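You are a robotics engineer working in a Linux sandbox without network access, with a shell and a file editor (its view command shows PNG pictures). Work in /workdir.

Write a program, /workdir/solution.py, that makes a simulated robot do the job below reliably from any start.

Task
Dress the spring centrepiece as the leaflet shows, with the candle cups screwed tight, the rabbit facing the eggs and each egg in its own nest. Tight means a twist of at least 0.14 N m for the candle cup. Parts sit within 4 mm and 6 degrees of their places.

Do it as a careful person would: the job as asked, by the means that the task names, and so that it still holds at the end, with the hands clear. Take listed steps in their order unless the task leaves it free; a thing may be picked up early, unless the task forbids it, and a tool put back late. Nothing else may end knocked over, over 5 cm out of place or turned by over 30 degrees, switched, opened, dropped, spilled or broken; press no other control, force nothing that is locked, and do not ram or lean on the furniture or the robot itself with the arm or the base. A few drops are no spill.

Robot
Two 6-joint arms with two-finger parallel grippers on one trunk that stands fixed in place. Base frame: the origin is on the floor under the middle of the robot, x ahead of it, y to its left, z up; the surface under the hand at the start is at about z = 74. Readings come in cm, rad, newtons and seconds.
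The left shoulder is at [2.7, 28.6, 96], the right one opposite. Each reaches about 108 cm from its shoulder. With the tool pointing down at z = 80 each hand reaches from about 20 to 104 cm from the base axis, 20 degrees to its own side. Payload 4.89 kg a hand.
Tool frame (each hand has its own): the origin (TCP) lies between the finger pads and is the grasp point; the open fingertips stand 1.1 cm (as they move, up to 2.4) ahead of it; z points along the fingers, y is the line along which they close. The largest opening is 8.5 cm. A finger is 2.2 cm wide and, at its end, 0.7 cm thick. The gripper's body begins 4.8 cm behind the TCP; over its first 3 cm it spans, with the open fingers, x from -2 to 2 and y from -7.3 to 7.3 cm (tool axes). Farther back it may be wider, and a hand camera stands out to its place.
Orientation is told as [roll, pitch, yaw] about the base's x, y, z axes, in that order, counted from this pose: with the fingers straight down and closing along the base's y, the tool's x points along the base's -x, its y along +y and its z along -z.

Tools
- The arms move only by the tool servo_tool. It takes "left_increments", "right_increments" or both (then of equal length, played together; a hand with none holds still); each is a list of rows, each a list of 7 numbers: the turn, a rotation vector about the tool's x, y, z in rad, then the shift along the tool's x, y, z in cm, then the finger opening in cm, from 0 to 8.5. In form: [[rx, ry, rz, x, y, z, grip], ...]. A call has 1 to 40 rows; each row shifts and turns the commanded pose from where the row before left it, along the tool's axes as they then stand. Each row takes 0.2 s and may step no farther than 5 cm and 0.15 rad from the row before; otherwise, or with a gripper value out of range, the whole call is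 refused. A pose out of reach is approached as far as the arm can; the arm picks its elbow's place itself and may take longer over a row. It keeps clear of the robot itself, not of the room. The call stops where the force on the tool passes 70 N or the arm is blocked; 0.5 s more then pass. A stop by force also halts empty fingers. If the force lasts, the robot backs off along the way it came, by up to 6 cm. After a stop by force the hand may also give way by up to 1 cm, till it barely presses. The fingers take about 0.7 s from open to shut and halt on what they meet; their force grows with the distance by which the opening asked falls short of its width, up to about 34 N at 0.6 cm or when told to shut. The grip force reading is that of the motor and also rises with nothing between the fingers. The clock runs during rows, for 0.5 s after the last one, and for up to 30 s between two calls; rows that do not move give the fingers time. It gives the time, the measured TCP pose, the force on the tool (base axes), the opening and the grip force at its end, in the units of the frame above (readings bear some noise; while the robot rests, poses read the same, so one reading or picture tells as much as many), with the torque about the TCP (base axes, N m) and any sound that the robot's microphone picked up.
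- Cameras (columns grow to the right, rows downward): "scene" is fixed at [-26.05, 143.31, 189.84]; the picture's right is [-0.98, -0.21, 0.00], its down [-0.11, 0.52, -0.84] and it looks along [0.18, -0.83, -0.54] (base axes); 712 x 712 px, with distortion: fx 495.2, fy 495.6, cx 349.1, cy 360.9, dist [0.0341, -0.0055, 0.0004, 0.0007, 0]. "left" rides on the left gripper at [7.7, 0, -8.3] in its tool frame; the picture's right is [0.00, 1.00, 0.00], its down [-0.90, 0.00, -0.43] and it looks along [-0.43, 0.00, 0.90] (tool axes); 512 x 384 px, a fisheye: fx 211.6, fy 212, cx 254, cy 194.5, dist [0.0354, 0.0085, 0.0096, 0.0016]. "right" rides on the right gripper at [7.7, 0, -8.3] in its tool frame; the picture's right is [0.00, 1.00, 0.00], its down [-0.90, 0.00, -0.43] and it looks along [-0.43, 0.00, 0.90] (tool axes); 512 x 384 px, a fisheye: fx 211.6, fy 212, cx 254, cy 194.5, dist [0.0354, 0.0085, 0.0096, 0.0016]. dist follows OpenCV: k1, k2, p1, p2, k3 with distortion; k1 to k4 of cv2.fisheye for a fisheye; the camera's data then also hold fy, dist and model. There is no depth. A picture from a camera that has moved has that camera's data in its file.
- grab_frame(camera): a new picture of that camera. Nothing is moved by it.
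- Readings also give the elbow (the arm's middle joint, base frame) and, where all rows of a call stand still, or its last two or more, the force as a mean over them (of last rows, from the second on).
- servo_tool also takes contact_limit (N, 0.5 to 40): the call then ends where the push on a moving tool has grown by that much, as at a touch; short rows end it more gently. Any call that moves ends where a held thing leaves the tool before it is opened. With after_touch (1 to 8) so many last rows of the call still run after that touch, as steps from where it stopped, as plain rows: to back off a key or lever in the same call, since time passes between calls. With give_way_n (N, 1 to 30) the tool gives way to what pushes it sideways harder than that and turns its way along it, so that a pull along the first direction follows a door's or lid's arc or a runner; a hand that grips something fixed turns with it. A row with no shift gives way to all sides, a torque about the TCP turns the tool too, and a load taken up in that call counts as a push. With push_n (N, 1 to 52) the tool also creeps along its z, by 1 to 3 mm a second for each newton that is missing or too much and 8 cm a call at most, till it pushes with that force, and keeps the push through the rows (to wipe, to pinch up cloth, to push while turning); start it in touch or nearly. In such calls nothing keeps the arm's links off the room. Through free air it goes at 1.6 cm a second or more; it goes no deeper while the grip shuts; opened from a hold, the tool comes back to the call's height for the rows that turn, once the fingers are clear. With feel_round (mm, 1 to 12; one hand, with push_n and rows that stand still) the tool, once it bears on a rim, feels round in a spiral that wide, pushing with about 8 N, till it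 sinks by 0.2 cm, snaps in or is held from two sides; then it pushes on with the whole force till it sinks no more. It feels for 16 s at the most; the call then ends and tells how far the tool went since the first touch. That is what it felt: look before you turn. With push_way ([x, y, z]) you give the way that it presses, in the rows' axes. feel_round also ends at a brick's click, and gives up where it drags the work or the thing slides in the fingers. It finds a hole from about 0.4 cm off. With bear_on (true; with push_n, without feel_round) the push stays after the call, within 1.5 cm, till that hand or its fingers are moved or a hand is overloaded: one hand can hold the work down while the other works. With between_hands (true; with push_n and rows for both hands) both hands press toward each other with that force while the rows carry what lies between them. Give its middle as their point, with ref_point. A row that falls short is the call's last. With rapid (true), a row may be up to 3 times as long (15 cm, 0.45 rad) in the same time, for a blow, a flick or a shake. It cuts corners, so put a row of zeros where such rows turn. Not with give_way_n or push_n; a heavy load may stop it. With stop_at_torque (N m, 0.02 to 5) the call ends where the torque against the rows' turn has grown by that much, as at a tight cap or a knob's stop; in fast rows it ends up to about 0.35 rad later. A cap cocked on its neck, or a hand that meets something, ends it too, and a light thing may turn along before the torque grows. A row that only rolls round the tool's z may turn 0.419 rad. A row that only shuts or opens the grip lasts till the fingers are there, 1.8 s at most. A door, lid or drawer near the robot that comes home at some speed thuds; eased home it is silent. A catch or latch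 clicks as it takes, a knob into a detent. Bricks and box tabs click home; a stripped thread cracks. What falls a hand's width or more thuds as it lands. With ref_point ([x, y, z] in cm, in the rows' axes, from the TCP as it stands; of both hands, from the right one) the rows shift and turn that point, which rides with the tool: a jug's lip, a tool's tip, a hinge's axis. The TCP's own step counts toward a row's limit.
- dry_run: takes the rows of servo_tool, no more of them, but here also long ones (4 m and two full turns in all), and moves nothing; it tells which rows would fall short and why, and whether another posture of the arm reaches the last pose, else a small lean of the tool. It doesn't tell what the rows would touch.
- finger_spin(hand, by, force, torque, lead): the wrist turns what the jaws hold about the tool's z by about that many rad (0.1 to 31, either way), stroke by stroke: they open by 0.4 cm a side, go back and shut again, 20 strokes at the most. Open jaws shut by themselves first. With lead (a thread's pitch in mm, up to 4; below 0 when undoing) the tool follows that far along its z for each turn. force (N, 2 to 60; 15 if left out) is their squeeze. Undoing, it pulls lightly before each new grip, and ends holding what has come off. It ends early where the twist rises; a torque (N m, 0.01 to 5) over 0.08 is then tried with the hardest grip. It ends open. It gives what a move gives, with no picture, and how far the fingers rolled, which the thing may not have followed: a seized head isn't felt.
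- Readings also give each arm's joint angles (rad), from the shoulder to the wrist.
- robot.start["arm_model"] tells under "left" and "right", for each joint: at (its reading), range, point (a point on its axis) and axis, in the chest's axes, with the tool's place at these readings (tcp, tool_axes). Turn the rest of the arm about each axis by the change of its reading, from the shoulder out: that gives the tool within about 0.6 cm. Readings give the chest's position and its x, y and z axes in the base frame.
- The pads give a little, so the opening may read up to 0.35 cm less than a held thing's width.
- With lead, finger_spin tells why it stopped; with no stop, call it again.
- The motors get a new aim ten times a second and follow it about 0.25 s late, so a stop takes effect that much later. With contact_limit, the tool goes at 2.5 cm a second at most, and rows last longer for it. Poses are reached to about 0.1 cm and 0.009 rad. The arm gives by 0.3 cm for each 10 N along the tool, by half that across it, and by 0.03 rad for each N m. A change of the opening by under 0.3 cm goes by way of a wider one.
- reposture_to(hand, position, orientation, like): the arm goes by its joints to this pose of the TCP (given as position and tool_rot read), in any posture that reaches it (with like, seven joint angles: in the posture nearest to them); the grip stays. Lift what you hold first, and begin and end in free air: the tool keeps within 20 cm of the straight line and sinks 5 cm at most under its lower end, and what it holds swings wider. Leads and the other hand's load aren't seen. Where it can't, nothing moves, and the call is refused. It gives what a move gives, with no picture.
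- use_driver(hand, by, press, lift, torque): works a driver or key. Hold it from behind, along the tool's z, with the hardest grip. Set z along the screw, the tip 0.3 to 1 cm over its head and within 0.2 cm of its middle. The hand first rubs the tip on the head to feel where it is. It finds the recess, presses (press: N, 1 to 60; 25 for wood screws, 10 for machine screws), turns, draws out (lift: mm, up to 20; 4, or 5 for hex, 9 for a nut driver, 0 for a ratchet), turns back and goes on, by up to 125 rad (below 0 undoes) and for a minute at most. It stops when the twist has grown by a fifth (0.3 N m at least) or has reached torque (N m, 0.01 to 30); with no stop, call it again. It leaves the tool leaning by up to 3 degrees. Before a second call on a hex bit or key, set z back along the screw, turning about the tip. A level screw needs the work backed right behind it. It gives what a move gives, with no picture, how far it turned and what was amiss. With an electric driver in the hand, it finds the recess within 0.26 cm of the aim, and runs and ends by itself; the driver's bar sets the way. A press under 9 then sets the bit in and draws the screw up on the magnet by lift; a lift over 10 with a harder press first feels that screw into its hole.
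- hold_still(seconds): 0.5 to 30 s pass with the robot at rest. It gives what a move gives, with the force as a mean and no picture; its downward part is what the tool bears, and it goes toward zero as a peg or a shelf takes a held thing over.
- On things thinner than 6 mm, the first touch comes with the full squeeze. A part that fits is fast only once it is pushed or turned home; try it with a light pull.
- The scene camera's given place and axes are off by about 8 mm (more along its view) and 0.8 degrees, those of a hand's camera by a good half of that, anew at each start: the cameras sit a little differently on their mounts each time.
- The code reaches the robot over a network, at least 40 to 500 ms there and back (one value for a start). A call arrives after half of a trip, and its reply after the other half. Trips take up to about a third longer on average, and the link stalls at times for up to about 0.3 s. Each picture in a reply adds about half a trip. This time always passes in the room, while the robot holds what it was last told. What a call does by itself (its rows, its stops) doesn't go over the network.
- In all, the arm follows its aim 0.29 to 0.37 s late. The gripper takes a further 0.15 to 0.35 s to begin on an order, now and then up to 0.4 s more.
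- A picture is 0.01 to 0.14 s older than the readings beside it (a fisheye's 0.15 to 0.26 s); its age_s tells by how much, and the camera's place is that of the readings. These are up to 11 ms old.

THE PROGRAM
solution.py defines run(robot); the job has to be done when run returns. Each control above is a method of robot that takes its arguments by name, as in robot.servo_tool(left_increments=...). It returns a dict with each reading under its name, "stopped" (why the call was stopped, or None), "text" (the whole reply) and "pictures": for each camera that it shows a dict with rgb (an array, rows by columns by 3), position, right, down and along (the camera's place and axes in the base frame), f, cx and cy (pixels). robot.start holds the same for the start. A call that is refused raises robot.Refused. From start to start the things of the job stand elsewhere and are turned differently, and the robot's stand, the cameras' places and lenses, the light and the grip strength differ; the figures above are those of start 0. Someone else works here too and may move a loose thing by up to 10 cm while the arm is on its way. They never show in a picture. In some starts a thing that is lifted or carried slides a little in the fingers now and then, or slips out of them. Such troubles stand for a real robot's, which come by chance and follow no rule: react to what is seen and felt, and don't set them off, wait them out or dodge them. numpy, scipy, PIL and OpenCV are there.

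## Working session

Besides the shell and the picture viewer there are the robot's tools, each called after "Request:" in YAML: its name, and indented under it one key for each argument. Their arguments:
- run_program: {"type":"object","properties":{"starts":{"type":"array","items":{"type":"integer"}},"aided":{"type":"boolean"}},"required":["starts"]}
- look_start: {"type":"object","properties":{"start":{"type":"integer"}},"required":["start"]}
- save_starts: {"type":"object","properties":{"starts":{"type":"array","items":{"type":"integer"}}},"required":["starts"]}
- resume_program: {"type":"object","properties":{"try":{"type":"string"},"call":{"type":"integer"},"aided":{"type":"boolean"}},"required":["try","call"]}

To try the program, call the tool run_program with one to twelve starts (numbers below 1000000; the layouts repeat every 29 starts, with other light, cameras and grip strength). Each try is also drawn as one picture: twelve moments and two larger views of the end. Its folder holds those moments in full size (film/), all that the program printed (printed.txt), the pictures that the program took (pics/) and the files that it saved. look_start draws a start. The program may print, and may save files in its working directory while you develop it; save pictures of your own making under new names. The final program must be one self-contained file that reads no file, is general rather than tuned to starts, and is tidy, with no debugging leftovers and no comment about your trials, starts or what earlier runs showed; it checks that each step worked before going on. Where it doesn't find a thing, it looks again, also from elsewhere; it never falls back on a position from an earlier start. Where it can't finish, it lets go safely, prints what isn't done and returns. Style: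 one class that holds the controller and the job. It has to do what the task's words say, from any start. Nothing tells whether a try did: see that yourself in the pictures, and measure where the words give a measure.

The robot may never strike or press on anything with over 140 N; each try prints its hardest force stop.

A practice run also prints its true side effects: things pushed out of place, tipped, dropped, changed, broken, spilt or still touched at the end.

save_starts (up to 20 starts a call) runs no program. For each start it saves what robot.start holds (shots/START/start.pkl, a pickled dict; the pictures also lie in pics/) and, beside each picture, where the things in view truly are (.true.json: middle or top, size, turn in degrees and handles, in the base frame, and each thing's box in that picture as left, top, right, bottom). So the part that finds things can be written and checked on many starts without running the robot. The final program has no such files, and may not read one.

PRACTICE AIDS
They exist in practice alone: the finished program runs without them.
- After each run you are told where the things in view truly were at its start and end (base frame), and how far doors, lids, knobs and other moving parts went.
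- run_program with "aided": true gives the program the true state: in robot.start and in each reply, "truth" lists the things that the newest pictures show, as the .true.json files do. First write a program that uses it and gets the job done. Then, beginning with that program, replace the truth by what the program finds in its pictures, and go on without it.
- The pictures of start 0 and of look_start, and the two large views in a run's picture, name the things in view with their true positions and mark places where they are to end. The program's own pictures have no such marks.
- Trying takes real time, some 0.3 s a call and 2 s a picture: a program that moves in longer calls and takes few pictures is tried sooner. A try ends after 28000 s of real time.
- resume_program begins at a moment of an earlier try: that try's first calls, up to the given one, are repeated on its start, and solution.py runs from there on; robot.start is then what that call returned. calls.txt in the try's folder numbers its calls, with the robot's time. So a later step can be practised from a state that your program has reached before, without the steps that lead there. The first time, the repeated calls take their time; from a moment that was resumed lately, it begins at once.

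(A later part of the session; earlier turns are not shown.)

```bash
cd /workdir && cat src/f_arm.py src/g_room.py
```

```text
# ---------------------------------------------------------------- reach

def arm_geometry(start, hand):
    """Link lengths of an arm, from the robot's own model of it."""
    model = start["arm_model"][hand]
    joints = np.array(model["point"]) + start["chest position"]
    side, tool_z = np.array(model["axis"][1]), np.array(model["tool_axes"][2])
    wrist_axis = np.array(model["axis"][5])
    wrist = abs((joints[6] - joints[5]) @ wrist_axis)
    centre = joints[6] - tool_z * ((joints[6] - joints[5]) @ tool_z)
    upper, fore = (np.linalg.norm(np.cross(joints[b] - joints[a], side)) for a, b in ((1, 3), (3, 4)))
    return Record(root=np.r_[joints[0, :2], joints[1, 2]], offset=(centre - joints[0]) @ side, upper=upper, fore=fore,
                  wrist=wrist, tool=(np.array(model["tcp"]) + start["chest position"] - centre) @ tool_z)


def posture(arm, poses):
    """The elbow-up posture for each tool pose: whether it suits the joints and the other shoulder, and its links."""
    poses = np.asarray(poses)
    z = poses[..., :3, 2]
    centre = poses[..., :3, 3] - arm.tool * z
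    w = centre - arm.root
    radius = np.hypot(w[..., 0], w[..., 1])
    azimuth = np.arctan2(w[..., 1], w[..., 0]) - np.arcsin(np.clip(arm.offset / radius, -1, 1))
    out = np.stack([np.cos(azimuth), np.sin(azimuth), 0 * azimuth], -1)
    side = np.cross(UP, out)
    link = unit(np.cross(z, side))
    q = w - arm.wrist * link
    ahead = (q * out).sum(-1)
    span = np.hypot(ahead, q[..., 2])
    roll = np.arctan2(-(poses[..., :3, 1] * link).sum(-1), -(poses[..., :3, 0] * link).sum(-1))
    fine = ((span > 24) & (span < arm.upper + arm.fore - 0.9) & (ahead > 14) & (np.abs(roll) < 2.9)
            & (np.abs((z * side).sum(-1)) < 0.9) & (np.hypot(w[..., 0], centre[..., 1] + arm.root[1]) > 31))
    rise = np.arctan2(q[..., 2], ahead) + np.arccos(np.clip(
        (span ** 2 + arm.upper ** 2 - arm.fore ** 2) / (2 * span * arm.upper), -1, 1))
    elbow = arm.root + arm.upper * (np.cos(rise)[..., None] * out + np.sin(rise)[..., None] * UP)
    first = arm.root + q - arm.offset * side
    joints = [centre, centre - arm.wrist * link, first] + [first + k * (elbow - first) for k in (0.2, 0.4, 0.6, 0.8, 1)]
    return Record(fine=fine, span=span, roll=roll, yaw=azimuth + roll, joints=np.stack(joints, -2))


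def between(arm, a, b, step=3.5, turn_step=0.12):
    """Poses from a (left out) to b on a straight line, rolling the way that the wrist allows."""
    tilts = [swing(-UP, pose[:3, 2]) for pose in (a, b)]
    yaws = []
    for pose, tilt in zip((a, b), tilts):
        near = posture(arm, pose).yaw
        yaws.append(near + wrapped(heading(turn(-tilt) @ pose[:3, :3] @ DOWN) - near))
    turning = np.linalg.norm(tilts[1] - tilts[0]) + abs(yaws[1] - yaws[0])
    n = int(max(1, np.ceil(gap(a, b) / step), np.ceil(turning / turn_step)))
    mix = lambda u, v, k: u + (v - u) * k / n
    return [frame(mix(a[:3, 3], b[:3, 3], k), turn(mix(*tilts, k)) @ yawed(mix(*yaws, k)) @ DOWN)
            for k in range(1, n + 1)]


# ---------------------------------------------------------------- room to move

def solid(pose, low, high):
    """A box between two corners, in the axes of a pose."""
    low, high = np.array(low, float), np.array(high, float)
    return Record(inverse=inv(pose @ frame((low + high) / 2)), half=(high - low) / 2)


def furniture(table):
    """The table and what stands round it: the wall, a cabinet with a lamp, a second table and the robot's stand."""
    (front, right, top), (back, left, _) = table
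    return [solid(np.eye(4), low, high) for low, high in [
        ([front, -200, 0], [200, left, top]), ([back - 1, -200, 0], [200, 200, 200]),
        ([front + 13, left, 0], [200, 200, top + 13]), ([front + 13, left + 11, 0], [200, 200, 200]),
        ([front, -200, 0], [200, right - 25, top + 25]), ([-50, -60, 0], [17, 60, 83]), ([-50, -15, 0], [14, 15, 200])]]


def racks(things, height):
    """The blocks in which the carrots and the fences wait."""
    boxes = []
    for kind, low, high in ((CARROT, [-10, -8.2, 0], [10, 2.2, 2.5]), (FENCE, [-7.5, -6.2, 0], [7.5, 6.2, 2.6])):
        row = np.array([thing.pose[:2, 3] for thing in things if thing.kind is kind and lean(thing.pose) < 0.15])
        if len(row) > 1:
            along = row[row[:, 0].argmax()] - row[row[:, 0].argmin()]
            boxes.append(solid(frame([*row.mean(0), height], yawed(np.arctan2(along[1], along[0]))), low, high))
    return boxes


def hand_spheres(width):
    """Spheres (x, y, z, radius) that cover the gripper and its camera, in the tool frame."""
    tip, y = fingertip(width), width / 2
    finger = [(x, y + radius, tip - back, radius) for back, radius, across in (
        (0.33, 0.35, (-0.78, 0, 0.78)), (1.0, 0.55, (-0.6, 0.6)), (1.8, 0.7, (-0.5, 0.5)), (2.7, 0.7, (-0.5, 0.5)),
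        (3.6, 0.8, (-0.45, 0.45)), (4.6, 1.15, (-0.5, 0.5))) for x in across]
    finger += [(0, y + 1 + k * (4.5 - y), tip - 4.6 - k * (3.6 + tip), 1.3 + 0.8 * k) for k in (0.35, 0.7, 1)]
    body = [(0, y, -7.1, 2.4) for y in (-2, 0, 2)] + [(0, 0, z, 4.0) for z in (-12, -15.5, -19)]
    camera = [(8.3, 0, -10, 2.8), (5, 0, -11, 2.1), (-4.3, 0, -10, 2.4)]
    return np.vstack([finger, np.multiply(finger, [1, -1, 1, 1]), body, camera])


def posed(poses, spheres):
    """The spheres carried by each of the poses."""
    centres = spheres[..., :3] @ np.swapaxes(poses[..., :3, :3], -1, -2) + poses[..., None, :3, 3]
    return np.concatenate([centres, np.broadcast_to(spheres[..., 3:], centres.shape[:-1] + (1,))], -1)


def arm_spheres(arm, poses, spheres):
    """The same, together with spheres for the wrist and the forearm."""
    joints = posture(arm, poses).joints
    radii = np.broadcast_to([[6], [6.5], [7.8], [6.5], [6], [6], [6], [6]], joints[..., :1].shape)
    return np.concatenate([posed(poses, spheres), np.concatenate([joints, radii], -1)], -2)


def to_solid(box, points):
    out = np.abs(carried(box.inverse, points)) - box.half
    x, y, z = np.moveaxis(out, -1, 0)
    return np.sqrt(np.square(np.maximum(out, 0)) @ np.ones(3)) + np.minimum(np.maximum(np.maximum(x, y), z), 0)


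def room(scene, spheres, favour=1.0, enough=4.0):
    """The least gap between each set of spheres and the scene; gaps to solids count favour times."""
    points, radii = spheres[..., :3].reshape(-1, 3), spheres[..., 3].ravel()
    least = np.full(len(points), enough)
    for group in (radii < 1.5, radii >= 1.5):
        if group.any():
            near, size = points[group], radii[group]
            gaps = scene.tree.query(near, distance_upper_bound=size.max() + enough)[0] - size
            centre = (near.min(0) + near.max(0)) / 2
            for box in scene.solids:
                if to_solid(box, centre) < np.linalg.norm(near.max(0) - centre) + size.max() + enough:
                    gaps = np.minimum(gaps, favour * (to_solid(box, near) - size))
            least[group] = np.minimum(gaps, enough)
    return least.reshape(spheres.shape[:-1]).min(-1)


def apart(spheres, others):
    """The least gap between each set of spheres and all of the others."""
    others = others.reshape(-1, 4)
    distance = cdist(spheres.reshape(-1, 4)[:, :3], others[:, :3]) - others[:, 3]
    return (distance.min(1).reshape(spheres.shape[:-1]) - spheres[..., 3]).min(-1)


def backed(tool, by):
    return tool @ frame([0, 0, -by])


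def within_reach(arm, pose):
    """The pose, drawn toward the arm's root if it lies too far out."""
    while posture(arm, pose).span > arm.upper + arm.fore - 1.5:
        pose = shifted(pose, 0.5 * unit((arm.root - pose[:3, 3]) * [1, 1, 0.2]))
    return pose


def find_route(arm, scene, spheres, start, end, lowest, others):
    """The corners of the lowest way up, across and down that keeps well clear of the scene and of other spheres."""
    best, most = None, 0.3
    for lift, bow in sorted(itertools.product(np.arange(0, 36, 1.5), (0, 9, 18)), key=lambda way: way[0] + 0.5 * way[1]):
        level = max(min(start[2, 3], end[2, 3]), lowest) + lift
        corners = [within_reach(arm, shifted(pose, UP * (level - pose[2, 3]))) if level > pose[2, 3] else pose
                   for pose in (start, end)]
        if bow:
            line = between(arm, *corners)
            corners.insert(1, shifted(line[len(line) // 2], [-bow, 0, 0]))
        across = np.array(corners[:1] + [pose for a, b in zip(corners, corners[1:]) for pose in between(arm, a, b, 1.8)])
        if posture(arm, across[1:]).fine.all():
            least = room(scene, arm_spheres(arm, across, spheres)).min()
            if len(others):
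                whole = np.array([*between(arm, start, corners[0]), *across, *between(arm, corners[-1], end)])
                least = min(least, apart(arm_spheres(arm, whole, spheres), others).min())
            if least > most:
                best, most = corners + [end], least
            if least >= 3.0:
                break
    return best


def aligned(kind, pose, goal):
    """Of the poses that look like the goal, the one nearest to the pose."""
    if kind.turns == 24:
        return frame(goal[:3, 3], turn(swing(pose[:3, 2], goal[:3, 2])) @ pose[:3, :3])
    alike = [goal @ frame([0, 0, 0], yawed(2 * np.pi * k / kind.turns)) for k in range(kind.turns)]
    return max(alike, key=lambda other: np.trace(other[:3, :3].T @ pose[:3, :3]))


def rate_grasps(arms, scene, kind, pose, holds):
    """For each hand and way to hold a thing at this pose: the best tool pose, its cost and the room round it."""
    alike = np.array([pose @ frame([0, 0, 0], yawed(2 * np.pi * k / kind.turns)) for k in range(kind.turns)])
    numbers = np.repeat(np.arange(len(holds)), len(alike))
    tools = np.concatenate([alike @ hold.tool for hold in holds])
    numbers, tools = numbers[tools[:, 2, 2] < -0.3], tools[tools[:, 2, 2] < -0.3]
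    ways = np.stack([tools, backed(tools, 2.5), shifted(tools, 3 * UP), backed(tools, 7), shifted(tools, 6 * UP)], 1)
    costs = {}
    for hand, arm in arms.items():
        stance = posture(arm, ways)
        good, gaps = stance.fine.all(1), np.zeros(len(tools))
        gaps[good] = room(scene, arm_spheres(arm, tools[good], NOTHING))
        strain = 0.008 * stance.span[:, 0] + 0.04 * np.maximum(stance.span.max(1) - 76, 0) ** 2 + 0.08 * stance.roll[:, 0] ** 2
        tilt = np.arccos(np.minimum(-tools[:, 2, 2], 1))
        costs[hand] = np.where(gaps > 0.8, strain + 2 * tilt ** 2 + 0.4 * (4 - gaps) ** 2, np.inf)
    gaps = np.where(np.min(list(costs.values()), 0) < np.inf, 2.0, -1.0)
    spheres = np.array([hand_spheres(hold.opening) for hold in holds])[numbers]
    for stage in range(4):
        good = gaps > -0.5
        gaps[good] = np.minimum(gaps[good], room(scene, posed(ways[good, stage], spheres[good]), 3.0, 2.0))
    tightness = np.where(gaps > -0.5, 2 * np.maximum(1.4 - gaps, 0) ** 2 + 25 * np.maximum(0.3 - gaps, 0), np.inf)
    rated = {}
    for hand, number in itertools.product(arms, np.unique(numbers)):
        cost = np.where(numbers == number, costs[hand] + tightness + holds[number].cost, np.inf)
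        if cost.min() < np.inf:
            rated[hand, number] = Record(tool=tools[cost.argmin()], cost=cost.min(), room=gaps[cost.argmin()])
    return rated


def match_grasps(picks, puts):
    """The cheapest grasp that serves both to pick a thing up and to put it down."""
    plans = [Record(hand=key[0], number=key[1], pick=picks[key], put=puts[key], cost=picks[key].cost + puts[key].cost)
             for key in picks if key in puts]
    return min(plans, key=lambda plan: plan.cost, default=Record(cost=np.inf))


def find_meeting(arms, scene, held, height):
    """Where a hand best offers the fence that it took up flat, and the other hand's hold on it; None if nowhere."""
    giver, taker, best = held.hand, OTHER[held.hand], None
    for x, yaw, face in itertools.product((50, 58), (0, 0.4, -0.4), (np.pi / 2, -np.pi / 2)):
        pose = frame([x, 0, height + 15], yawed(yaw) @ turn([SIDE[giver] * np.pi / 4, 0, 0]) @ yawed(face))
        offer = pose @ inv(held.pose)
        giving = arm_spheres(arms[giver], offer, hand_spheres(held.width + 2))
        for hold, half in itertools.product(FENCE.holds, (0, np.pi)):
            grasp = frame([0, 0, 0], yawed(half)) @ hold.tool
            ways = np.array([backed(pose @ grasp, by) for by in (0, 2, 4, 7)])
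            stances = posture(arms[giver], offer), posture(arms[taker], ways)
            if max(offer[2, 2], ways[0, 2, 2]) < -0.4 and all(stance.fine.all() for stance in stances):
                taking = arm_spheres(arms[taker], ways, hand_spheres(hold.opening))
                spare = min(apart(taking, giving).min(), room(scene, taking).min() - 2, room(scene, giving) - 2)
                cost = -3 * min(spare, 1.5) + 0.05 * sum(np.max(stance.roll ** 2) for stance in stances)
                if spare > 0.3 and (best is None or cost < best.cost):
                    best = Record(offer=offer, hold=hold, grasp=grasp, cost=cost)
    return best


def outlooks(mount, point, rises, distances):
    """Tool poses all round a point with the camera aimed at it."""
    poses = []
    for yaw, rise, distance in itertools.product(np.arange(24) * np.pi / 12, rises, distances):
        tool = pointing([0, 0, 0], yaw, rise - np.arcsin(mount[2, 2]))
        camera = tool @ mount
        poses.append(shifted(tool, point - distance * camera[:3, 2] - camera[:3, 3]))
    return np.array(poses)
```

```bash
cd /workdir && sed -n 1,345p src/s_job.py
```

```text
# ---------------------------------------------------------------- the job

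# Camera stations of the left hand from the bed's middle (mirrored for the right): ahead, aside, up, yaw and pitch.
WIDE_LOOKS = [(-8, 40, 30, 0, 0), (12, 36, 28, 0, -0.2), (4, 20, 29, -1.57, 0), (-10, 12, 30, 0, 0)]
CLOSE_LOOKS = [(-2, 6, 16, -1.2, 0), (1, 2, 18, 0, 0.2), (-2, -4, 16, 1.2, 0), (-7, 0, 16, 0, -0.4)]
LAST_LOOKS = [(-2, 14, 24, -1.0, 0), (-6, 8, 24, 0, -0.2), (-2, -2, 24, 1.0, 0)]
OPEN = 8.5
HOVER = 2.6
# The cups' thread: its pitch in mm, its length in rad, the height of a cup's foot at its end and the twist in N m.
PITCH, THREAD, SCREWED_DOWN, TIGHT = 1.2, 18.5, 2.95, 0.2


class Centrepiece:
    """Drives both arms and dresses the centrepiece. A step that goes wrong raises RuntimeError and is tried again."""

    def __init__(self, robot):
        self.robot = robot
        self.reading = dict(robot.start)
        self.arms = {hand: arm_geometry(robot.start, hand) for hand in HANDS}
        self.aim = {hand: self.tool(hand) for hand in HANDS}
        self.grip = dict.fromkeys(HANDS, OPEN)
        self.mounts = {}
        for hand in HANDS:
            picture = robot.start["pictures"][hand]
            camera = frame(picture["position"], np.transpose([picture[axis] for axis in ("right", "down", "along")]))
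            self.mounts[hand] = inv(self.tool(hand)) @ camera
        self.height = 74.0
        self.bed = self.table = self.held = self.origin = None
        self.bed_lost = False
        self.solids = [solid(np.eye(4), [20, -200, 0], [200, 200, self.height + 11])]
        self.leaflet = Record(kind=LEAFLET, pose=None)
        self.things = [Record(kind=kind, pose=None, last=None, views=[], place=None, fresh=False, misses=[])
                       for kind, count in STOCK for _ in range(count)]
        self.places = [Record(kind=kind, pose=frame([a, b, kind.seat], yawed(yaw)), mouth=kind.mouth, done=False)
                       for kind, a, b, yaw in STEPS]

    # ------------------------------------------------------------ moving

    def tool(self, hand):
        axes = Rotation.from_euler("xyz", self.reading[hand + "_tool_rot"]).as_matrix()
        return frame(self.reading[hand + "_position"], axes @ DOWN)

    def call(self, name, **arguments):
        """Use one of the robot's controls, and draw the remembered aims toward where the hands really are."""
        self.reading.update(getattr(self.robot, name)(**arguments))
        for hand in HANDS:
            aim, tool = self.aim[hand], self.tool(hand)
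            trust = 1.0 if gap(aim, tool) > 0.2 or twist(aim, tool) > 0.03 else 0.3
            error = inv(aim) @ tool
            self.aim[hand] = nudged(aim, trust * np.r_[error[:3, 3], turn_vector(error[:3, :3])])
        if self.held:
            self.held.thing.pose = self.tool(self.held.hand) @ self.held.pose
            if self.reading[self.held.hand + "_width"] < self.held.width - min(1.0, 0.5 * self.held.width):
                thing, self.held = self.held.thing, None
                self.lose(thing)
                raise RuntimeError(f"the {thing.kind.name} slipped out of the fingers")
        return self.reading["stopped"]

    def play(self, hand, poses, **options):
        """Send a hand through these poses; tells why it was stopped, if it was."""
        for first in range(0, len(poses), 40):
            part = poses[first:first + 40]
            steps = [inv(a) @ b for a, b in zip([self.aim[hand]] + part, part)]
            rows = [np.r_[turn_vector(step[:3, :3]), step[:3, 3], self.grip[hand]].tolist() for step in steps]
            self.aim[hand] = part[-1]
            if self.call("servo_tool", **{hand + "_increments": rows}, **options):
                break
        return self.reading["stopped"]

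    def line(self, hand, corners, step):
        """Poses from the hand's aim through these corners, with a pause at each so that it isn't cut."""
        poses = []
        for a, b in zip([self.aim[hand]] + corners, corners):
            if gap(a, b) > 0.01 or twist(a, b) > 0.001:
                poses += poses[-1:] + between(self.arms[hand], a, b, step)
        return poses or corners[-1:]

    def go(self, hand, corners, step=3.0):
        """Move through free air, and make sure of having arrived."""
        stopped = self.play(hand, self.line(hand, corners, step))
        if stopped or gap(self.tool(hand), corners[-1]) > 1.0:
            self.call("hold_still", seconds=1.0)
            raise RuntimeError(f"the {hand} hand didn't get where it was sent ({stopped or 'it fell short'})")

    def set_grip(self, hand, opening):
        self.grip[hand] = float(opening)
        self.play(hand, [self.aim[hand]])

    def known(self, without=None):
        return [thing for thing in [self.leaflet] + self.things if thing.pose is not None and thing is not without]

    def scene(self, without=None):
        bed = [] if self.bed is None else [solid(self.bed, [-10.3, -18.3, 0], [10.3, 18.3, BED_TOP])]
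        return Record(tree=cKDTree(np.vstack([as_blockers(self.known(without))[:, :3], -UP])), solids=self.solids + bed)

    def bulk(self, hand):
        """Spheres for a hand and for what it holds, in its tool frame."""
        if self.held and self.held.hand == hand:
            cloud = carried(self.held.pose, self.held.thing.kind.cloud[::2])
            return np.vstack([hand_spheres(self.held.width), np.c_[cloud, np.zeros(len(cloud))]])
        return hand_spheres(max(self.grip[hand], self.reading[hand + "_width"]))

    def body(self, hand, poses=None):
        """Spheres for a whole arm at these tool poses, or as it stands."""
        return arm_spheres(self.arms[hand], np.array([self.aim[hand]] if poses is None else poses), self.bulk(hand))

    def arm_is_clear(self, hand, tool, thing):
        return room(self.scene(thing), arm_spheres(self.arms[hand], tool[None], NOTHING))[0] > 0.5

    def route(self, hand, target, others=NOTHING):
        """A load is carried low; an empty hand stays above anything that may have been put in its way."""
        load = self.held.thing if self.held and self.held.hand == hand else None
        return find_route(self.arms[hand], self.scene(load), self.bulk(hand), self.aim[hand], target,
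                          self.height + (0 if load else 14.5), others)

    def travel(self, hand, target, then=()):
        """Go to a pose clear of everything; the other hand makes way, also for the poses that are to follow."""
        other = OTHER[hand]
        busy = self.held and self.held.hand == other
        corners = self.route(hand, target, self.body(other) if busy else NOTHING)
        if corners is None:
            raise RuntimeError(f"no free way for the {hand} hand")
        if not busy:
            self.make_way(other, self.body(hand, self.line(hand, corners, 4.0) + list(then)))
        self.go(hand, corners, 2.2 if self.held and not busy else 3.5)

    def make_way(self, hand, spheres):
        """Take a hand out of the way of these spheres, no farther than needed."""
        if apart(self.body(hand), spheres)[0] > 4:
            return
        side, scene = SIDE[hand], self.scene()
        spots = [shifted(self.aim[hand], [-back, side * out, up]) for back, out, up in block([0, 10], [12, 24], [4, 12])]
        spots += [pointing([x, side * y, 108]) for x, y in ((40, 45), (40, 60), (26, 68))]
        for spot in sorted(spots, key=lambda spot: gap(spot, self.aim[hand])):
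            body = self.body(hand, [spot])
            if posture(self.arms[hand], spot).fine and room(scene, body)[0] > 3 and apart(body, spheres)[0] > 5:
                corners = self.route(hand, spot, self.body(OTHER[hand]))
                if corners:
                    return self.go(hand, corners, 3.5)
        raise RuntimeError(f"the {hand} hand can't make way")

    # ------------------------------------------------------------ looking

    def look(self, *hands):
        self.call("hold_still", seconds=0.5)
        grippers = {hand: (self.tool(hand), self.reading[hand + "_width"]) for hand in HANDS}
        return [make_view(self.robot.grab_frame(camera=hand)["pictures"][hand], hand, self.mounts[hand], grippers)
                for hand in hands]

    def tour(self, stations, offset=0.0):
        """Pictures by each hand from these stations round the bed."""
        views = []
        for hand in HANDS:
            self.grip[hand], side = OPEN, SIDE[hand]
            for ahead, aside, up, yaw, pitch in stations:
                place = self.bed[:3, 3] + [ahead - abs(offset), side * (aside + offset), up]
                self.travel(hand, within_reach(self.arms[hand], pointing(place, side * yaw, pitch)))
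                views += self.look(hand)
        return views

    def spot_bed(self, views):
        """The bed's pose from these pictures, or else from other places."""
        for x, y, hand in itertools.product((55, 68), (12, -5), HANDS):
            sightings = [rings for rings in (find_bed(view, self.height) for view in views) if rings]
            if sightings:
                return max(sightings, key=lambda rings: len(rings.numbers)).bed
            self.travel(hand, pointing([x, SIDE[hand] * y, self.height + 31]))
            views = self.look(hand)
        raise RuntimeError("the bed wasn't found")

    def calibrate_cameras(self):
        """Calibrate both cameras on the bed's rings; gives the pictures that were taken for it."""
        grippers = {hand: (self.tool(hand), OPEN) for hand in HANDS}
        views = [make_view(self.robot.start["pictures"][hand], hand, self.mounts[hand], grippers) for hand in HANDS]
        for offset in (0.0, 2.0, -2.0):
            self.bed = self.spot_bed(views)
            self.leaflet.pose = frame(self.bed[:3, 3] + [12, 0, 0])
            views, mounts, bed = self.tour(WIDE_LOOKS + CLOSE_LOOKS, offset), self.mounts, self.bed
            for reach, turning in ((2.1, 0.036), (0.45, 0.0)):
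                mounts, bed, counts = calibrate(views, mounts, bed, reach, turning)
                views = [make_view(view.picture, view.hand, mounts[view.hand], view.grippers) for view in views]
            if min(counts) >= 30:
                self.mounts, self.bed = mounts, bed
                return views
            views = self.look_round(self.bed[:3, 3])
        raise RuntimeError("the cameras don't show the bed's rings well enough")

    def get_bearings(self):
        """Find the bed, the table, the leaflet and all that lies about."""
        views = self.calibrate_cameras()
        self.height = self.bed[2, 3]
        views = [view for view in views if view.tool[2, 3] > self.height + 22]
        self.table = find_table(views, self.height)
        if self.table is None:
            raise RuntimeError("the table wasn't found")
        self.leaflet.pose = find_leaflet(views, self.bed).pose
        self.find_missing(views, fallen=False)
        self.solids = furniture(self.table) + racks(self.known(), self.height)
        if any(thing.pose is None for thing in self.things if thing.kind.holds):
            self.find_missing(self.tour(WIDE_LOOKS, 5.0), fallen=True)
            self.solids = furniture(self.table) + racks(self.known(), self.height)

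    def find_missing(self, views, fallen, near=None):
        """Search these pictures for the things whose whereabouts aren't known, over the table or near a point."""
        (front, right, _), (back, left, _) = self.table
        spots = block(np.arange(front, back, 0.7), np.arange(right, left, 0.7), self.height + np.arange(1, 7.5))
        behind = carried(inv(self.leaflet.pose), spots)
        spots = spots[(behind[:, 0] < -1) | (np.abs(behind[:, 1]) > 22)]
        if near is not None:
            spots = spots[np.linalg.norm((spots - near)[:, :2], axis=1) < 20]
        on_bed = (np.abs(carried(inv(self.bed), spots)[:, :2]) < [11, 19]).all(1)
        for region in (spots[~on_bed], spots[on_bed & fallen & (spots[:, 2] > self.height + BED_TOP)]):
            proof = evidence(views, region) if len(region) else None
            for kind, _ in STOCK:
                missing = [thing for thing in self.things if thing.kind is kind and thing.pose is None]
                if missing and proof:
                    colour = proof(lambda view: likeness(view, kind.tints[:1]) * over_table(view, self.table, self.leaflet.pose))
                    fits = search(kind, len(missing), fallen or kind is BALL, views, region, colour / 255, self.height,
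                                  self.known())
                    for thing, found in zip(missing, fits):
                        thing.pose, thing.views = found.pose, found.views[:2]

    def lose(self, thing):
        """Note that a thing isn't where it was thought to be."""
        if thing.place:
            thing.place.done = False
        thing.last, thing.pose, thing.place = carried(thing.pose, thing.kind.core), None, None

    def look_round(self, point, count=3):
        """Pictures of a point from above, each from as far from the others as the hands can get."""
        scene, options, views = self.scene(), [], []
        for hand in HANDS:
            self.grip[hand] = OPEN
            poses = outlooks(self.mounts[hand], point, (0.95, 1.2), (28,))
            poses = poses[posture(self.arms[hand], poses).fine]
            options += [(hand, pose) for pose in poses[room(scene, self.body(hand, poses)) > 3]] if len(poses) else []
        for _ in range(min(count, len(options))):
            hand, pose = max(options, key=lambda option: min(
                [25] + [gap(option[1] @ self.mounts[option[0]], view.pose) for view in views])
                - 0.15 * gap(option[1], self.aim[option[0]]) - 2 * twist(option[1], self.aim[option[0]]))
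            self.travel(hand, pose)
            views += self.look(hand)
        return views

    def look_for(self, thing):
        """Search for a thing round the spot where it was last, and then all over the table."""
        thing.fresh = True
        if thing.pose is None and thing.last is not None:
            point = np.r_[thing.last[:2], self.height + 3]
            self.find_missing(self.look_round(point), True, point)
        for offset in (0.0, 7.0):
            if thing.pose is None:
                self.find_missing(self.tour(WIDE_LOOKS, offset), True)
        if thing.pose is None:
            raise LookupError(f"the {thing.kind.name} wasn't found")

    def watch(self, hand, then):
        """Bring a hand's camera to where it best shows how the other one holds its thing."""
        thing, holder = self.held.thing, OTHER[hand]
        self.grip[hand] = OPEN
        point = carried(thing.pose, thing.kind.middle * 0.7)
        poses = np.concatenate([[self.aim[hand]], outlooks(self.mounts[hand], point, (0.55, 0.75, 0.95), (25, 31, 40))])
        poses = poses[posture(self.arms[hand], poses).fine]
        body, holding = self.body(hand, poses), self.body(holder, [self.aim[holder], *then])
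        poses = poses[(room(self.scene(thing), body) > 3) & (apart(body, holding) > 4)]
        blockers = np.vstack([as_blockers(self.known(thing)),
                              arm_spheres(self.arms[holder], self.aim[holder], hand_spheres(self.held.width))])
        own = np.diag([2.0] * 3 + [40.0] * 3) + insight(
            thing.kind, thing.pose, (self.aim[holder] @ self.mounts[holder])[:3, 3], blockers)

        def drawback(pose):
            camera, fingers = pose @ self.mounts[hand], posed(pose, hand_spheres(OPEN))
            doubt = np.diag(inv(own + insight(thing.kind, thing.pose, camera[:3, 3], np.vstack([blockers, fingers]))))
            return (12 * np.sqrt(doubt @ [1, 1, 1, 4, 4, 0]) + 8 * (1 - unit(point - camera[:3, 3]) @ camera[:3, 2])
                    + 0.004 * gap(pose, self.aim[hand]) + 0.1 * twist(pose, self.aim[hand]))

        for pose in sorted(poses, key=drawback)[:12]:
            corners = self.route(hand, pose, self.body(holder))
            if corners:
                return self.go(hand, corners, 3.5)

    def follow_bed(self, views):
        """Keep track of small shifts of the bed by the rings that are still in sight, and notice if it has gone."""
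        blockers, sightings, expected = as_blockers(self.known()), [], 0
        rims = [carried(self.bed, lathe([(radius + 0.4, BED_TOP)], 6) + [a, b, 0]) for a, b, radius in RINGS]
        for view in views:
            clear = np.array([sees(view, rim).all() and not hidden(view.pose[:3, 3], rim, blockers).any() for rim in rims])
            rings = find_rings(view, self.bed, 0.45, 0.0)
            keep = clear[rings.numbers]
            sightings.append((view, Record(numbers=np.array(rings.numbers, int)[keep], pixels=rings.pixels[keep])))
            expected += clear.sum()
        count = sum(len(rings.numbers) for _, rings in sightings)
        self.bed_lost = expected >= 10 and count < 0.25 * expected
        if count >= 4 and not self.bed_lost:
            moved = lambda p: nudged(self.bed, [p[0], p[1], 0, 0, 0, p[2] / 12])
            errors = lambda p: np.concatenate([10 * p] + [ring_errors(view, rings, moved(p)) for view, rings in sightings])
            self.move_bed(moved(least_squares(errors, np.zeros(3), loss="soft_l1", f_scale=0.5).x))

    def move_bed(self, pose):
        for thing in self.things:
            if thing.place:
                thing.pose = pose @ inv(self.bed) @ thing.pose
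        self.bed = pose

    def fit_held(self, views):
        """See how the held thing really sits in the fingers."""
        thing, tool = self.held.thing, self.tool(self.held.hand)
        kind, blockers = thing.kind, as_blockers(self.known(thing))
        fitted = lambda pose, tilting: fit(kind, pose, views, [0.6, 0.3, 0.6] + [tilting] * 3, blockers, axes=tool[:3, :3])
        found = fitted(thing.pose, 0.15)
        angles = (0,) if found.score > 0.6 else (0, -0.25, 0.25, -0.55, 0.55)
        slid = max((fitted(shifted(nudged(tool, [0, 0, 0, 0, angle, 0]) @ self.held.pose, -down * UP), 0.15)
                    for angle in angles for down in (0.3, 1.0, 1.8, 2.7)), key=lambda found: found.merit)
        if slid.merit > 1.25 * max(found.merit, 0) + 2:
            found = fitted(slid.pose, 0.15)
        upright = frame(found.pose[:3, 3], thing.pose[:3, :3])
        if twist(aligned(kind, found.pose, upright), found.pose) < kind.wobble:
            found = fitted(upright, 0.002)
        if found.score > 0.4:
            thing.pose, self.held.pose = found.pose, inv(tool) @ found.pose
        return found

    def measure(self, thing, place, views):
        """Fit a thing in its place, and judge whether it sits there as it should."""
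        kind, goal = thing.kind, self.bed @ place.pose
        found = fit(kind, goal, views, [1, 1, 0.5, 0.1, 0.1, 0.2], as_blockers(self.known(thing)), self.height + place.mouth)
        ideal = aligned(kind, found.pose, goal)
        off = np.linalg.norm(carried(found.pose, kind.core) - carried(ideal, kind.core))
        limits = kind.play * (1.3 if thing.place else 1.0)
        found.good = found.score > 0.45 and (limits > [off, twist(found.pose, ideal)]).all()
        return found

    def inspect(self, thing, place, views):
        """Whether a thing sits in its place, with a second look in doubt; if it doesn't, note where it is."""
        found = self.measure(thing, place, views)
        if not found.good:
            found = self.measure(thing, place, self.look_round(carried(self.bed @ place.pose, thing.kind.core)))
        if found.good:
            thing.pose, thing.views = self.bed @ place.pose, []
        elif found.score > 0.45:
            thing.pose, thing.views, thing.place, place.done = found.pose, found.views[:2], None, False
        else:
            self.lose(thing)
        return found.good
```

```bash
cd /workdir && sed -n 345,670p src/s_job.py
```

```text
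    def check_neighbours(self, thing, views):
        """Whether the loose things round a thing are still where they were; any that has been moved is looked for."""
        near = [other for other in self.things if other is not thing and other.pose is not None
                and not other.place and not other.fresh and gap(other.pose, thing.pose) < 30]
        moved = [other for other in near if is_absent(other.kind, other.pose, views, as_blockers(self.known(other)),
                                                      floor_for(other.kind, other.pose, self.height))]
        for other in moved:
            self.lose(other)
        for other in moved:
            self.attempt(self.look_for, other)
        return not moved

    # ------------------------------------------------------------ planning

    def rate(self, thing, pose):
        """The grasps for a thing at this pose; a hand and a hold that have gone wrong with it cost more."""
        rated = rate_grasps(self.arms, self.scene(thing), thing.kind, pose, thing.kind.holds)
        for key, grasp in rated.items():
            grasp.cost += sum(0.8 * (miss == key) + 0.3 * (miss[0] == key[0]) for miss in thing.misses)
        return rated

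    def choose(self, place):
        """The thing for this place that leaves the easiest work for the other places of its kind."""
        loose = [thing for thing in self.things if thing.kind is place.kind and not thing.place]
        if all(thing.pose is None for thing in loose):
            self.look_for(loose[0])
        loose = [thing for thing in loose if thing.pose is not None]
        nearest = min(loose, key=lambda thing: gap(thing.pose, self.bed @ place.pose))
        if len(loose) == 1 or gap(nearest.pose, self.bed @ place.pose) < 3:
            return nearest
        places = [place] + [other for other in self.places if other.kind is place.kind and not other.done and other is not place]
        picks = [self.rate(thing, thing.pose) for thing in loose]
        puts = [self.rate(nearest, self.bed @ other.pose) for other in places[:len(loose)]]
        least = lambda rated: min([grasp.cost for grasp in rated.values()], default=100)
        costs = np.array([[min(match_grasps(pick, put).cost, least(pick) + least(put) + 7) for pick in picks]
                          for put in puts])
        costs[0] *= 1.2
        return loose[linear_sum_assignment(costs)[1][0]]

    def resting_places(self, thing):
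        """For each of some free spots, nearest first: the ways to put a thing down there for a while."""
        kind = thing.kind
        if kind is FENCE:
            yield [place for place in self.places if place.kind is kind and not place.done]
            return
        (front, right, _), (back, left, _) = self.table
        spots = block(np.arange(front + 8, back - 8, 2), np.arange(right + 8, left - 8, 2), [self.height + 2])
        scene = self.scene(thing)
        scene.solids = scene.solids[1:]
        free = room(scene, np.c_[spots, np.zeros(len(spots))][:, None], enough=10.0)
        way = np.linalg.norm(spots - thing.pose[:3, 3], axis=1) + 0.7 * np.linalg.norm(spots - self.bed[:3, 3], axis=1)
        cost = np.where(free > kind.radius + 1, way + 1.5 * (10 - free) ** 2, np.inf)
        rest = kind.rests[0] if kind.racked else np.eye(3)
        for _ in range(8):
            if cost.min() == np.inf:
                return
            spot, places = spots[cost.argmin()], []
            cost[np.linalg.norm(spots - spot, axis=1) < 9] = np.inf
            for yaw in np.arange(8 if kind.racked or kind.turns == 1 else 1) * np.pi / 4:
                axes = yawed(yaw) @ rest
                pose = frame([*(spot - axes @ kind.middle)[:2], self.height - (kind.corners @ axes[2]).min()], axes)
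                places.append(Record(kind=kind, pose=inv(self.bed) @ pose, mouth=pose[2, 3] - self.height))
            yield places

    def plan(self, thing, place):
        """How to take a thing to its place: in one go, by way of a spot that suits better, or from hand to hand."""
        picks, puts = self.rate(thing, thing.pose), self.rate(thing, self.bed @ place.pose)
        best = match_grasps(picks, puts)
        best.place = place
        if best.cost > 7.5 and picks and puts:
            for number, rests in enumerate(self.resting_places(thing)):
                for rest in rests:
                    rated = self.rate(thing, self.bed @ rest.pose)
                    first = match_grasps(picks, rated)
                    first.place, first.cost = rest, first.cost + match_grasps(rated, puts).cost + 1.5
                    best = first if first.cost < best.cost else best
                if number >= 1 and best.cost < 14:
                    break
        if best.cost == np.inf and picks and thing.kind is FENCE:
            takers = {hand for hand, _ in puts}
            hand, number = min(picks, key=lambda key: picks[key].cost + 5 * (OTHER[key[0]] not in takers))
            best = Record(hand=hand, number=number, pick=picks[hand, number], put=None, place=place, cost=0.0)
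        if best.cost == np.inf:
            raise LookupError(f"no grasp takes the {thing.kind.name} to its place")
        best.hold = thing.kind.holds[best.number]
        return best

    # ------------------------------------------------------------ handling

    def approach(self, thing, plan):
        """Bring the hand before a thing and look: the tool pose for the grasp, or None if it needs a new plan."""
        hand, kind, before = plan.hand, thing.kind, thing.pose
        self.grip[hand] = min(OPEN, plan.hold.opening + np.clip(plan.pick.room - 0.6, 0, 1.0))
        self.travel(hand, backed(plan.pick.tool, 7), [plan.pick.tool])
        views, blockers = self.look(hand), as_blockers(self.known(thing))
        found = refit(kind, before, views, self.height, blockers)
        if not self.check_neighbours(thing, views):
            return None
        if found.score < 0.45 or np.linalg.norm(carried(found.pose, kind.core) - carried(before, kind.core)) > 1.0:
            self.lose(thing)
            self.look_for(thing)
            return None
        both = refit(kind, found.pose, views + thing.views, self.height, blockers, 0.3)
        thing.pose = both.pose if both.score > found.score - 0.15 else found.pose
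        tool = aligned(kind, before, thing.pose) @ inv(before) @ plan.pick.tool
        close = gap(tool, plan.pick.tool) < 0.3 + 0.5 * max(plan.pick.room, 0)
        return tool if close and self.arm_is_clear(hand, tool, thing) else None

    def seize(self, thing, hand, hold, tool):
        """Go down over a thing, shut the fingers and make sure by their opening that they hold it."""
        opening = self.grip[hand]
        self.play(hand, self.line(hand, [backed(tool, 6), tool], 0.5), contact_limit=6)
        if gap(self.tool(hand), tool) < 0.45:
            self.set_grip(hand, 0)
            width = self.reading[hand + "_width"]
            if abs(width - hold.width) < 0.35 + 0.15 * hold.width:
                pose = inv(self.tool(hand)) @ thing.pose
                pose[1, 3] -= carried(pose, hold.point)[1]
                return Record(hand=hand, thing=thing, pose=pose, width=width, opening=hold.opening)
            self.set_grip(hand, opening)
        self.go(hand, [backed(self.aim[hand], 7)], 1.5)
        raise RuntimeError(f"the fingers missed the {thing.kind.name}")

    def pick(self, thing, plan, tool):
        """Take a thing up, noting the place that it leaves."""
        in_hole = thing.kind.racked and lean(thing.pose) < 0.15
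        self.origin = Record(kind=thing.kind, pose=inv(self.bed) @ thing.pose,
                             mouth=thing.pose[2, 3] - self.height + (2 if in_hole else 0))
        self.held = self.seize(thing, plan.hand, plan.hold, tool)
        for other in self.things:
            other.fresh = False
        self.go(plan.hand, [shifted(self.aim[plan.hand], 2.2 * UP)], 0.6)

    def hand_over(self, place):
        """Pass a fence that lay flat to the other hand, which takes it by its top; gives its grasp for the place."""
        thing, giver, taker = self.held.thing, self.held.hand, OTHER[self.held.hand]
        meeting = find_meeting(self.arms, self.scene(thing), self.held, self.height)
        if meeting is None:
            raise RuntimeError("the hands have no room to pass the fence")
        self.travel(giver, meeting.offer)
        self.watch(taker, [])
        self.fit_held(self.look(*HANDS))
        self.grip[taker] = meeting.hold.opening + 0.6
        self.travel(taker, backed(thing.pose @ meeting.grasp, 7))
        self.fit_held(self.look(*HANDS))
        self.release(1.0, self.seize(thing, taker, meeting.hold, thing.pose @ meeting.grasp))
        grasp = self.rate_held(place)
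        if grasp is None:
            raise RuntimeError(f"the {taker} hand doesn't reach the fence's place")
        return grasp

    def rate_held(self, place):
        """The best tool pose that puts the held thing in this place, as it now sits in the fingers."""
        held = self.held
        hold = Record(tool=inv(held.pose), opening=held.opening, cost=0.0)
        rated = rate_grasps({held.hand: self.arms[held.hand]}, self.scene(held.thing), place.kind, self.bed @ place.pose, [hold])
        return rated.get((held.hand, 0))

    def lower(self, place, tool, touches):
        """Let the held thing down into its place, feeling round wider after each earlier touch; tells if it went in."""
        hand, thing = self.held.hand, self.held.thing
        depth = place.mouth - place.pose[2, 3]
        high = lambda: thing.pose[2, 3] - self.height - place.pose[2, 3]
        press = lambda **options: self.play(hand, [self.aim[hand]] * 4, push_n=8, push_way=(-self.aim[hand][2, :3]).tolist(),
                                            **options)
        way = self.line(hand, [shifted(tool, UP * (depth + 0.8)), shifted(tool, -0.7 * UP)], 0.3)
        if "blocked" in (self.play(hand, way, contact_limit=4) or ""):
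            raise RuntimeError(f"the {hand} arm was blocked")
        if touches and max(0.3, depth - 0.45) < high() < depth + 0.9:
            press(feel_round=2.5 + 0.5 * touches)
        if 0.3 < high() < depth - 0.45:
            press(give_way_n=2)
        return high() < max(0.35, depth - 0.6) if depth else high() < 0.8

    def put(self, place, grasp):
        """Carry the held thing over a place, look at it there with both cameras, set it in and let go."""
        hand, thing = self.held.hand, self.held.thing
        rise = UP * (place.mouth - place.pose[2, 3] + HOVER)
        tool, touches = grasp.tool, 0
        self.travel(hand, shifted(tool, rise), [tool, backed(tool, 7)])
        self.watch(OTHER[hand], [tool, backed(tool, 7)])
        for _ in range(6):
            views = self.look(*HANDS)
            self.follow_bed(views)
            if self.bed_lost and place is not self.origin:
                raise RuntimeError("the bed isn't where it was")
            self.fit_held(views)
            before, tool = tool, aligned(thing.kind, thing.pose, self.bed @ place.pose) @ inv(self.held.pose)
            if gap(tool, before) > 0.8 or twist(tool, before) > 0.12 or not self.arm_is_clear(hand, tool, thing):
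                grasp = self.rate_held(place)
                if grasp is None:
                    raise RuntimeError(f"the {thing.kind.name} has slid too far in the fingers")
                tool = grasp.tool
                self.travel(hand, shifted(tool, rise), [tool, backed(tool, 7)])
                self.watch(OTHER[hand], [tool, backed(tool, 7)])
            elif self.lower(place, tool, touches):
                return self.release(grasp.room)
            else:
                touches += 1
                self.go(hand, [shifted(tool, rise)], 0.6)
        raise RuntimeError(f"the {thing.kind.name} didn't go into its place")

    def release(self, spare, taken_over=None):
        """Open the holding fingers, wider if there is room to spare, and draw them back."""
        held, self.held = self.held, taken_over
        self.set_grip(held.hand, min(OPEN, held.opening + np.clip(spare - 0.6, 0, 1.0)))
        self.go(held.hand, [backed(self.aim[held.hand], 7)], 1.2)

    def put_back(self):
        """Put the held thing back where it was, or else on a free spot."""
        for place in itertools.chain([self.origin], *self.resting_places(self.held.thing)):
            grasp = self.rate_held(place)
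            if grasp:
                return self.put(place, grasp)

    def let_go(self):
        """Lower the held thing onto whatever is beneath it, and open the fingers."""
        thing, hand = self.held.thing, self.held.hand
        foot = carried(thing.pose, thing.kind.corners)[:, 2].min()
        self.play(hand, self.line(hand, [shifted(self.aim[hand], UP * (self.height - foot))], 0.4), contact_limit=4)
        self.lose(thing)
        self.release(0.0)

    def spin(self, hand, by):
        """Turn what is between the fingers; tells how far they rolled and whether the twist reached TIGHT."""
        stopped = self.call("finger_spin", hand=hand, by=by, force=15, torque=TIGHT, lead=np.copysign(PITCH, by))
        return abs(self.reading["fingers rolled"]), "torque" in (stopped or "")

    def tighten(self, thing, place):
        """Screw a cup down on its stud; if it binds before the end of the thread, undo it and begin again."""
        upright = [hold for hold in CUP.holds if hold.tool[2, 2] < -0.999][:1]
        rated = rate_grasps(self.arms, self.scene(thing), CUP, self.bed @ place.pose, upright)
        if not rated:
            raise RuntimeError("no hand reaches the candle cup from straight above")
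        (hand, _), grasp = min(rated.items(), key=lambda item: item[1].cost + 0.02 * gap(item[1].tool, self.aim[item[0][0]]))
        self.grip[hand] = 6.5
        self.travel(hand, backed(grasp.tool, 5), [nudged(grasp.tool, [0, 0, 0, 0, 0, k * np.pi / 4]) for k in range(8)])
        self.play(hand, self.line(hand, [grasp.tool], 0.5), contact_limit=6)
        turned = 0.0
        for _ in range(4):
            rolled, tight = self.spin(hand, 24)
            turned += rolled
            if tight and turned > 0.6 * THREAD:
                place.pose = shifted(place.pose, UP * (SCREWED_DOWN - place.pose[2, 3]))
                thing.pose, thing.place, place.done = self.bed @ place.pose, place, True
            elif tight:
                self.spin(hand, -THREAD)
                turned = 0.0
            if place.done or turned > 2.5 * THREAD:
                break
        self.set_grip(hand, 6.5)
        self.go(hand, [shifted(self.aim[hand], 7 * UP)], 1.2)
        if not place.done:
            raise RuntimeError("the candle cup didn't screw down tight")

    # ------------------------------------------------------------ the work

    def attempt(self, step, *arguments):
        """Do a step; if it goes wrong, say why and give the trouble."""
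        try:
            step(*arguments)
        except (RuntimeError, LookupError, self.robot.Refused) as trouble:
            print(f"Trouble: {trouble}.")
            return trouble
        return None

    def fill(self, place):
        """One attempt to bring the right thing a step nearer to its place."""
        if self.bed_lost:
            self.move_bed(self.spot_bed(self.look_round(self.bed[:3, 3])))
            self.bed_lost = False
        thing = self.choose(place)
        plan = self.plan(thing, place)
        try:
            tool = self.approach(thing, plan)
            if tool is None:
                return
            self.pick(thing, plan, tool)
            self.put(plan.place, plan.put or self.hand_over(place))
        except (RuntimeError, self.robot.Refused):
            thing.misses.append((plan.hand, plan.number))
            raise
        views = self.look(*HANDS)
        if plan.place is not place:
            found = refit(thing.kind, thing.pose, views, self.height, as_blockers(self.known(thing)), 1.6)
            thing.pose, thing.views = found.pose, views
        elif not self.inspect(thing, place, views):
            raise RuntimeError(f"the {thing.kind.name} doesn't sit right")
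        elif thing.kind is CUP:
            self.tighten(thing, place)
        else:
            thing.place, place.done = place, True

    def dress(self):
        """Fill the open places in the leaflet's order; a candle waits for its cup."""
        for number, place in enumerate(self.places):
            patience = 10 * all(other.done for other in self.places[:number] if gap(other.pose, place.pose) < 2.5)
            while patience > 0 and not place.done:
                patience -= 5 if isinstance(self.attempt(self.fill, place), LookupError) else 1
                for step in (self.put_back, self.let_go):
                    if self.held:
                        self.attempt(step)

    def review(self):
        """Look the work over, and open any place again whose thing no longer sits in it."""
        views = self.tour(LAST_LOOKS)
        for thing in self.things:
            if thing.place and thing.kind is not CUP:
                self.inspect(thing, thing.place, best_views(views, carried(thing.pose, thing.kind.core), 4))

    def run(self):
        if self.attempt(self.get_bearings) is None:
            for _ in range(3):
                self.dress()
                self.attempt(self.review)
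                if all(place.done for place in self.places):
                    break
        for hand in HANDS:
            self.attempt(self.travel, hand, pointing([42, SIDE[hand] * 42, 108]))
        left = [place.kind.name for place in self.places if not place.done]
        print("Not done: " + ", ".join(left) + "." if left else "The centrepiece is dressed.")


def run(robot):
    Centrepiece(robot).run()
```

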